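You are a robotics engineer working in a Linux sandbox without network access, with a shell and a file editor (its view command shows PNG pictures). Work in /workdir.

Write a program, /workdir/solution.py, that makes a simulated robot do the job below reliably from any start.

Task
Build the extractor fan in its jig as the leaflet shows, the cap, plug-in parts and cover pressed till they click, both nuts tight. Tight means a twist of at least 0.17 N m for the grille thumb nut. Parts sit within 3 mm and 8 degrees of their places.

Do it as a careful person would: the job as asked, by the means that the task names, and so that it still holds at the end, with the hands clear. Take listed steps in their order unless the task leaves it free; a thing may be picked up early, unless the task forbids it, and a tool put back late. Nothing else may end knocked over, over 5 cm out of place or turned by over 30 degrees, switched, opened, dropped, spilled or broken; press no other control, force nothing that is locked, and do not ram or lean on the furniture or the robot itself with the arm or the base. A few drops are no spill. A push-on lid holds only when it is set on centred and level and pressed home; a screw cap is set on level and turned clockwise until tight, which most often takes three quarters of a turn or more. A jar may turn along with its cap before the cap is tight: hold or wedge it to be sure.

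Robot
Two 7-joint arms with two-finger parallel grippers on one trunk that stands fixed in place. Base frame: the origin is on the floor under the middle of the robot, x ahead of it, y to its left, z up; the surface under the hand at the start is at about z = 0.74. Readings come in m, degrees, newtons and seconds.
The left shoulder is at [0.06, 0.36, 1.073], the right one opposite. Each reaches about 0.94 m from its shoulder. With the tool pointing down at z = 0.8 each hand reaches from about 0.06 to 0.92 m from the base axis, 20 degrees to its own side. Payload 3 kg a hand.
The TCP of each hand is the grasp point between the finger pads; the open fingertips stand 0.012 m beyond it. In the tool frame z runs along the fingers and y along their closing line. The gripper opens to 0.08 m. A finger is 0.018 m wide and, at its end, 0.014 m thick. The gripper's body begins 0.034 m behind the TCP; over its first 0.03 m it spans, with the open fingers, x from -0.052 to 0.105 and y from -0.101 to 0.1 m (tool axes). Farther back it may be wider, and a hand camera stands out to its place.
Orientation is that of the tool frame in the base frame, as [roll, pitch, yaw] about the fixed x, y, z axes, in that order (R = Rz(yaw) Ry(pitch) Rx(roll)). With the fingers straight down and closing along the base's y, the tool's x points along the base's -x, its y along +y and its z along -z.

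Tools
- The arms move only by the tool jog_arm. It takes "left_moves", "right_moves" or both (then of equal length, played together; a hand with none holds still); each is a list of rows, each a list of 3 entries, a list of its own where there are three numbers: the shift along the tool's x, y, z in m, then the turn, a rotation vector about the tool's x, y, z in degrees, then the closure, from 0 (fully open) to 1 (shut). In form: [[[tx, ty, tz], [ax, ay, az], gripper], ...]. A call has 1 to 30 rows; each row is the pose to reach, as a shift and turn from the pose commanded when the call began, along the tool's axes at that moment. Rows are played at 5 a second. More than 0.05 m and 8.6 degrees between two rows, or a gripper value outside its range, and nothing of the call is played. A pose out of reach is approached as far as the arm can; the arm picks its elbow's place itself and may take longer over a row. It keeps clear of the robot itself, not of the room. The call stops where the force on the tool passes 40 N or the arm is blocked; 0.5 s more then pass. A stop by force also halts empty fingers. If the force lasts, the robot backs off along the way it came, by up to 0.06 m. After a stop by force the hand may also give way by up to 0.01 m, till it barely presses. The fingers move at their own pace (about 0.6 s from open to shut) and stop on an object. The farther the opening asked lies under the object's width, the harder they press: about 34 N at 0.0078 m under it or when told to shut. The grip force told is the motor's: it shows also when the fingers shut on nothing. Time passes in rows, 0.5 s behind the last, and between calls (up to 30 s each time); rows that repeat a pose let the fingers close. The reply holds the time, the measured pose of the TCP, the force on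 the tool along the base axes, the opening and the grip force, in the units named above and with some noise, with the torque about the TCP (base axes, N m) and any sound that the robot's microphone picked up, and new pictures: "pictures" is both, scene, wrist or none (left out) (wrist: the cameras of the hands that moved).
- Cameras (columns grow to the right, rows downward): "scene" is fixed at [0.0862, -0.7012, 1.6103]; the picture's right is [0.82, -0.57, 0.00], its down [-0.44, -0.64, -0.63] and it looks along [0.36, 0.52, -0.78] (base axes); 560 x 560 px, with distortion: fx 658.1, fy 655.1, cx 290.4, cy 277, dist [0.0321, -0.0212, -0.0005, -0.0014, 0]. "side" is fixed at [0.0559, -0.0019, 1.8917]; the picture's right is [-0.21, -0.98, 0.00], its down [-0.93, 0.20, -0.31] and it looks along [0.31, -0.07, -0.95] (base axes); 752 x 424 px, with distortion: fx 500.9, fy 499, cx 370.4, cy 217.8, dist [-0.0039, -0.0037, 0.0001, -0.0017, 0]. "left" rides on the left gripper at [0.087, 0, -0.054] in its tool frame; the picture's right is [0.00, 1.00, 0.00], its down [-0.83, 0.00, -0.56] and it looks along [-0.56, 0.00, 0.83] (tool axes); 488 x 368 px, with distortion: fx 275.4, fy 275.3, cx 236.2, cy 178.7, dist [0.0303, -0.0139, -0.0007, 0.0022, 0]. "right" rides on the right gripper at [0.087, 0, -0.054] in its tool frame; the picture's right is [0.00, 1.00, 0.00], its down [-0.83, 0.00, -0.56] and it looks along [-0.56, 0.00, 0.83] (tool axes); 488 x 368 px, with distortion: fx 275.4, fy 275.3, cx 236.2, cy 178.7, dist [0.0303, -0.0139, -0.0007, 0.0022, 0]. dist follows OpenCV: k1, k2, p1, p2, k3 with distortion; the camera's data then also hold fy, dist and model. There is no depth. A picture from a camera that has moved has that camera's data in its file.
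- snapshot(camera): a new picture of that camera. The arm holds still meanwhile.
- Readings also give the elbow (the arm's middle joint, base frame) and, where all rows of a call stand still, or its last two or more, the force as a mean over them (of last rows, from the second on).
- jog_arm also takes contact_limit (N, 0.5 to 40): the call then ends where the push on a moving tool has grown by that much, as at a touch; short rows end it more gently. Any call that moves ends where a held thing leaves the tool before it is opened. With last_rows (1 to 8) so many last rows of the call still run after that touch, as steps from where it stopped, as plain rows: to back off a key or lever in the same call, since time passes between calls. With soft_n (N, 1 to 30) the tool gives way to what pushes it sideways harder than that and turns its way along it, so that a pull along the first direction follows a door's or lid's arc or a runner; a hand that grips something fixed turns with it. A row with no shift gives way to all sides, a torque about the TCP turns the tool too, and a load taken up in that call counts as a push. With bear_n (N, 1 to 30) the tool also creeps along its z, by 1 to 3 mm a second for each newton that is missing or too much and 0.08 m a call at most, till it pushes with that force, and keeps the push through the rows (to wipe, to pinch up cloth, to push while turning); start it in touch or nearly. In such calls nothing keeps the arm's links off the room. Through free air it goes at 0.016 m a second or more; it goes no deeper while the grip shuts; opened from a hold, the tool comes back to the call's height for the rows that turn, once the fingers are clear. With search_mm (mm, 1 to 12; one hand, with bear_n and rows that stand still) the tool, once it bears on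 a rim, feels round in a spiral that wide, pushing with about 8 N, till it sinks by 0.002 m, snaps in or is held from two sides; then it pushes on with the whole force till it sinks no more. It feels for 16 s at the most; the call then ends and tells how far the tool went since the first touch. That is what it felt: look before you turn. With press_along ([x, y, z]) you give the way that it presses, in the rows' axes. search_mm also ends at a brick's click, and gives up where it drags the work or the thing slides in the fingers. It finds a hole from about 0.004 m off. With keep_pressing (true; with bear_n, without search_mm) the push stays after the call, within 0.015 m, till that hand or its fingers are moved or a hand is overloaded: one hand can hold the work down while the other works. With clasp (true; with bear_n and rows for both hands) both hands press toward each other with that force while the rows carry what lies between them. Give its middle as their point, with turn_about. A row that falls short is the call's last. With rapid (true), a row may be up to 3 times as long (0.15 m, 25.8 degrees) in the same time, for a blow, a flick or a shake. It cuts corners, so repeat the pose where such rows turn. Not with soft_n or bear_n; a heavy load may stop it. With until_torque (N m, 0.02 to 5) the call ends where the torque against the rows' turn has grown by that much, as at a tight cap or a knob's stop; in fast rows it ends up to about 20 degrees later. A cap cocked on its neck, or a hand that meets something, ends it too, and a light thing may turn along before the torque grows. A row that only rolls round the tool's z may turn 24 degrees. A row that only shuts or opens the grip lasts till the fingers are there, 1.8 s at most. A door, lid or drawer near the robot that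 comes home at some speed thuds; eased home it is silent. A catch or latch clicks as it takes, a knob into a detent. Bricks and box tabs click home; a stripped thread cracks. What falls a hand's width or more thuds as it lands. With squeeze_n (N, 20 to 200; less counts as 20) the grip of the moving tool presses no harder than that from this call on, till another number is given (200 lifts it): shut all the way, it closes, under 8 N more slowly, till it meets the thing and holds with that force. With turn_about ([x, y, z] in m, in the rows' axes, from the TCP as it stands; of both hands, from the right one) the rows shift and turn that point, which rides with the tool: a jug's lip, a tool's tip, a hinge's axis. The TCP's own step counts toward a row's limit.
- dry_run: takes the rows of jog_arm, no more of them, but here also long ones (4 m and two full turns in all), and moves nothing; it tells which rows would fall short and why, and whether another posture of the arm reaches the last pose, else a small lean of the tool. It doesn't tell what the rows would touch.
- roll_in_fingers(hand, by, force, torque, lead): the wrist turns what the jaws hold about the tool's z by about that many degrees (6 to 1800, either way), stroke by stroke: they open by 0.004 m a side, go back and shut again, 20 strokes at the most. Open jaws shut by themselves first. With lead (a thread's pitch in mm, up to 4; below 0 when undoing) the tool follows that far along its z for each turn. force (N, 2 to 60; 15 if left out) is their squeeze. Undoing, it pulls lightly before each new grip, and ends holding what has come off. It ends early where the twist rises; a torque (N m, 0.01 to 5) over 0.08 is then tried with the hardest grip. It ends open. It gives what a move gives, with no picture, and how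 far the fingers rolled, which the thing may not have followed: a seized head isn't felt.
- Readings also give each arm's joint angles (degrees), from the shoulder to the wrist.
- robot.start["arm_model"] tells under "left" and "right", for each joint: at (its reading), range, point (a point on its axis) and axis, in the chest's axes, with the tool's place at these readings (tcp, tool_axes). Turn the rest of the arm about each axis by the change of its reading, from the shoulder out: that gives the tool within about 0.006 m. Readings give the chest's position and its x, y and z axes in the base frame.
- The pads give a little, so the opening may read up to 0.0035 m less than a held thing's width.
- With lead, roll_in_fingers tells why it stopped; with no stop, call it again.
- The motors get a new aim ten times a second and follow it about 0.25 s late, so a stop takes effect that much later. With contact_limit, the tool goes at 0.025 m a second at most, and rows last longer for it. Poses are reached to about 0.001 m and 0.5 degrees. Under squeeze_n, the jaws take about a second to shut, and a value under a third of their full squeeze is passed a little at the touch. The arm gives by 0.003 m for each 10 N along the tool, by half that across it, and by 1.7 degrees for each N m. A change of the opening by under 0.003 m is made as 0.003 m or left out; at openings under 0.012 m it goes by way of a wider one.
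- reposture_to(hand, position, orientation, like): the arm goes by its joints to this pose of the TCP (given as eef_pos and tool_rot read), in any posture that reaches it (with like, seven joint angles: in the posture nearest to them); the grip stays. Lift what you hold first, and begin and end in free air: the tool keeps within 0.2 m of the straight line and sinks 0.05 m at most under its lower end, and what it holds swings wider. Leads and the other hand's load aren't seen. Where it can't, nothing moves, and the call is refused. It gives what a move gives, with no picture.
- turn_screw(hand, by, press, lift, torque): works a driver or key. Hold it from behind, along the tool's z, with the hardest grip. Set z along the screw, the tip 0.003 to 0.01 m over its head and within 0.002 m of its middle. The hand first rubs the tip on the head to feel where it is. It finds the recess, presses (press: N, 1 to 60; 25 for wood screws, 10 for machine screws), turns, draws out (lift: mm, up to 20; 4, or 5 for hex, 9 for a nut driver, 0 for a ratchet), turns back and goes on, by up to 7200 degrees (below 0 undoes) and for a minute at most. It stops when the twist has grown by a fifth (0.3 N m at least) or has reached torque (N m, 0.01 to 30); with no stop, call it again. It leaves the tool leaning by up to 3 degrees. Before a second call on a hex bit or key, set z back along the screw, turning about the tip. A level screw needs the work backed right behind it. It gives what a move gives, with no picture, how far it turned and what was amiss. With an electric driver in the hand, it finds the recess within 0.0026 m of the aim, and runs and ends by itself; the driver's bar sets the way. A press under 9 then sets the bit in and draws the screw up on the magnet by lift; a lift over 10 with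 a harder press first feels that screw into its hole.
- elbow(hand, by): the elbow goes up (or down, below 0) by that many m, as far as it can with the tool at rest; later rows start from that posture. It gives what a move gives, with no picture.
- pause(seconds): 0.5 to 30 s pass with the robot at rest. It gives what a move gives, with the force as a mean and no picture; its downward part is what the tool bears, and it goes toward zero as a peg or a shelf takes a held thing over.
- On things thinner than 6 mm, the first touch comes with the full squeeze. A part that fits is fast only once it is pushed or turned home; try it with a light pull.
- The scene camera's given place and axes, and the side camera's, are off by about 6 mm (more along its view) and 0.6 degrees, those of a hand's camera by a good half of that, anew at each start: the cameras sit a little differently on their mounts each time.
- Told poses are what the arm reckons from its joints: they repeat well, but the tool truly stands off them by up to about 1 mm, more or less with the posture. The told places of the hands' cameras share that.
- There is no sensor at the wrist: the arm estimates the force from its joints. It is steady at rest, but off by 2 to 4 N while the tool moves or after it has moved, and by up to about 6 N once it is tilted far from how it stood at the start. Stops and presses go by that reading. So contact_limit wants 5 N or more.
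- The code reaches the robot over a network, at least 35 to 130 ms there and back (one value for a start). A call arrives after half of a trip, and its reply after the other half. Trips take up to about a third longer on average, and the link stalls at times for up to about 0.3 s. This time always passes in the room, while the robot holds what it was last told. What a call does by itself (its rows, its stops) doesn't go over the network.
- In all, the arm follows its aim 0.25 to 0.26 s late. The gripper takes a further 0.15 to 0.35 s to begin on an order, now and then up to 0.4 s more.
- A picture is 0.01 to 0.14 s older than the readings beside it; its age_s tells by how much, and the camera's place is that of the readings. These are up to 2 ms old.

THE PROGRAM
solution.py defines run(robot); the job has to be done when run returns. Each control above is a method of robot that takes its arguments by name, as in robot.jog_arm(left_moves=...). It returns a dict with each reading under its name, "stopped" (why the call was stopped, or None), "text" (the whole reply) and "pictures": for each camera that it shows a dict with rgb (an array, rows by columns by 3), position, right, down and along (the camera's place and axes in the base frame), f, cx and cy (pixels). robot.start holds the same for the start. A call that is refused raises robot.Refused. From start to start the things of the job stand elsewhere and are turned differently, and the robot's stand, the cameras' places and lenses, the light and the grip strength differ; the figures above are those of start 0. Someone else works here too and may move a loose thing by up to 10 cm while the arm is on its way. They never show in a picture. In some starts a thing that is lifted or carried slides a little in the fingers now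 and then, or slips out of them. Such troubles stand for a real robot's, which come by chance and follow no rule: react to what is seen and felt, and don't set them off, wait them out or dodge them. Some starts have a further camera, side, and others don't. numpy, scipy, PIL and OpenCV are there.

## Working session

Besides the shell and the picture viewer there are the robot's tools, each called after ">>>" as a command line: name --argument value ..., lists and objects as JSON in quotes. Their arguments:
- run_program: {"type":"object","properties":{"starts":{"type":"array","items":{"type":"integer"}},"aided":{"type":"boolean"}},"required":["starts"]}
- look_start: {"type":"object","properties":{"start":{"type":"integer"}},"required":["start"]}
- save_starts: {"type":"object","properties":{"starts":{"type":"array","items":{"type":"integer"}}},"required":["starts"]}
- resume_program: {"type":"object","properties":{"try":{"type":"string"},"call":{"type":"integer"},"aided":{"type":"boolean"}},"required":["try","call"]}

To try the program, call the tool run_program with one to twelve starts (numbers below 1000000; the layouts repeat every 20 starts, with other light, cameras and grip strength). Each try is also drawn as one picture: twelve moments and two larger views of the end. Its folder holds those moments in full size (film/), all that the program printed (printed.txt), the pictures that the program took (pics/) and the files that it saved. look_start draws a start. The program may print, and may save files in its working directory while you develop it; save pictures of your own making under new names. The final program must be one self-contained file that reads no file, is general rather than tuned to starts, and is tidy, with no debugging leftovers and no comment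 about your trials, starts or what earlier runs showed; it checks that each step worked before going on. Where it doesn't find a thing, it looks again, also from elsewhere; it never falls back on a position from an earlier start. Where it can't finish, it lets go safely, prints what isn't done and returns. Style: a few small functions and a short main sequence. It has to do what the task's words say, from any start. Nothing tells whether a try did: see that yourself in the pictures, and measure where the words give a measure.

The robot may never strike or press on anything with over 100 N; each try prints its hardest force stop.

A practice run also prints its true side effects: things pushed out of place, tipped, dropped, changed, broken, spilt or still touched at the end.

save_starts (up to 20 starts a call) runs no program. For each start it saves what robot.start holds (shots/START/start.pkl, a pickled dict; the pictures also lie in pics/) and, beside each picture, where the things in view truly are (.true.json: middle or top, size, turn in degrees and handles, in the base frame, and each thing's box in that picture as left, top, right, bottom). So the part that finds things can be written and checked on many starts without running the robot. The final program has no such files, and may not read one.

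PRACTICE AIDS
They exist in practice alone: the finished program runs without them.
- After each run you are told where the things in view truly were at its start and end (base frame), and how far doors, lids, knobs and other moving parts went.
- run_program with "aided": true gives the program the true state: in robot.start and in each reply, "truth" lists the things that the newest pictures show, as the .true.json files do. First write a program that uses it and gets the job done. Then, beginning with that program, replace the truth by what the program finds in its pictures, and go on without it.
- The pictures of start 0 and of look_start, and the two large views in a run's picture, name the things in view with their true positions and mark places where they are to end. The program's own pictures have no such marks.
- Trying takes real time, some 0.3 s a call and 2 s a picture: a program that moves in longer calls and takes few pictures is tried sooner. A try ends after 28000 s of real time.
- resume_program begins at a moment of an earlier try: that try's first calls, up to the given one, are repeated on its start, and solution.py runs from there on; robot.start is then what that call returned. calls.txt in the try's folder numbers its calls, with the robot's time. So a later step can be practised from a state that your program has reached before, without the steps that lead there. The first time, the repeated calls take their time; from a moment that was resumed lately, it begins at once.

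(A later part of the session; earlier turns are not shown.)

>>> resume_program --try "047_start249" --call 524 --aided false

```text
start 249: the program ran to its end; ended at 920 s after 3 calls; force stops 0; side effects: none; picture: runs/051_start249/film.png
truly, at the start (base frame, m): fan motor middle [0.397, 0.22, 0.775], turned 67.0 degrees; fan impeller middle [0.452, 0.118, 0.753], turned 171.0 degrees; capacitor middle [0.569, -0.192, 0.753], turned 17.0 degrees; grille spacer middle [0.569, -0.283, 0.755], turned 48.0 degrees; grille spacer middle [0.507, -0.382, 0.755], turned -70.0 degrees; fan grille middle [0.524, 0.314, 0.749], turned -48.0 degrees; shaft cap middle [0.726, -0.096, 0.747], turned 61.0 degrees; timer module middle [0.786, -0.413, 0.748], turned -169.0 degrees; damp sensor middle [0.711, -0.317, 0.748], turned -140.0 degrees; terminal block middle [0.42, 0.004, 0.747], turned -25.0 degrees; wiring cover middle [0.517, -0.267, 0.756], turned -4.0 degrees; grille thumb nut middle [0.463, -0.166, 0.747], turned 121.0 degrees; grille thumb nut middle [0.429, -0.351, 0.747], turned -158.0 degrees; fan housing middle [0.595, -0.05, 0.807], turned -90.0 degrees; extractor fan leaflet middle [0.883, -0.145, 0.873], turned -94.0 degrees
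truly, at the end (base frame, m): fan motor middle [0.595, -0.025, 0.797], turned 33.0 degrees; fan impeller middle [0.595, -0.025, 0.81], turned 155.0 degrees; capacitor middle [0.609, -0.12, 0.826], turned 17.0 degrees; grille spacer middle [0.569, -0.283, 0.755], turned 48.0 degrees; grille spacer middle [0.507, -0.382, 0.755], turned -70.0 degrees; fan grille middle [0.524, 0.314, 0.749], turned -48.0 degrees; shaft cap middle [0.595, -0.025, 0.83], turned 61.0 degrees; timer module middle [0.55, -0.119, 0.825], turned 89.0 degrees; damp sensor middle [0.579, -0.119, 0.825], turned 89.0 degrees; terminal block middle [0.64, -0.12, 0.825], turned -90.0 degrees; wiring cover middle [0.517, -0.267, 0.756], turned -4.0 degrees; grille thumb nut middle [0.463, -0.166, 0.747], turned 121.0 degrees; grille thumb nut middle [0.429, -0.351, 0.747], turned -158.0 degrees; fan housing middle [0.595, -0.05, 0.807], turned -90.0 degrees; extractor fan leaflet middle [0.883, -0.145, 0.873], turned -94.0 degrees
```

```bash
cd /workdir; cp clean_046.py solution.py; cmp solution.py runs/047_start250/solution.py && cmp solution.py runs/046_start227/solution.py && echo "restored: same as the file tried"; wc -l solution.py
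```

```text
restored: same as the file tried
1409 solution.py
```

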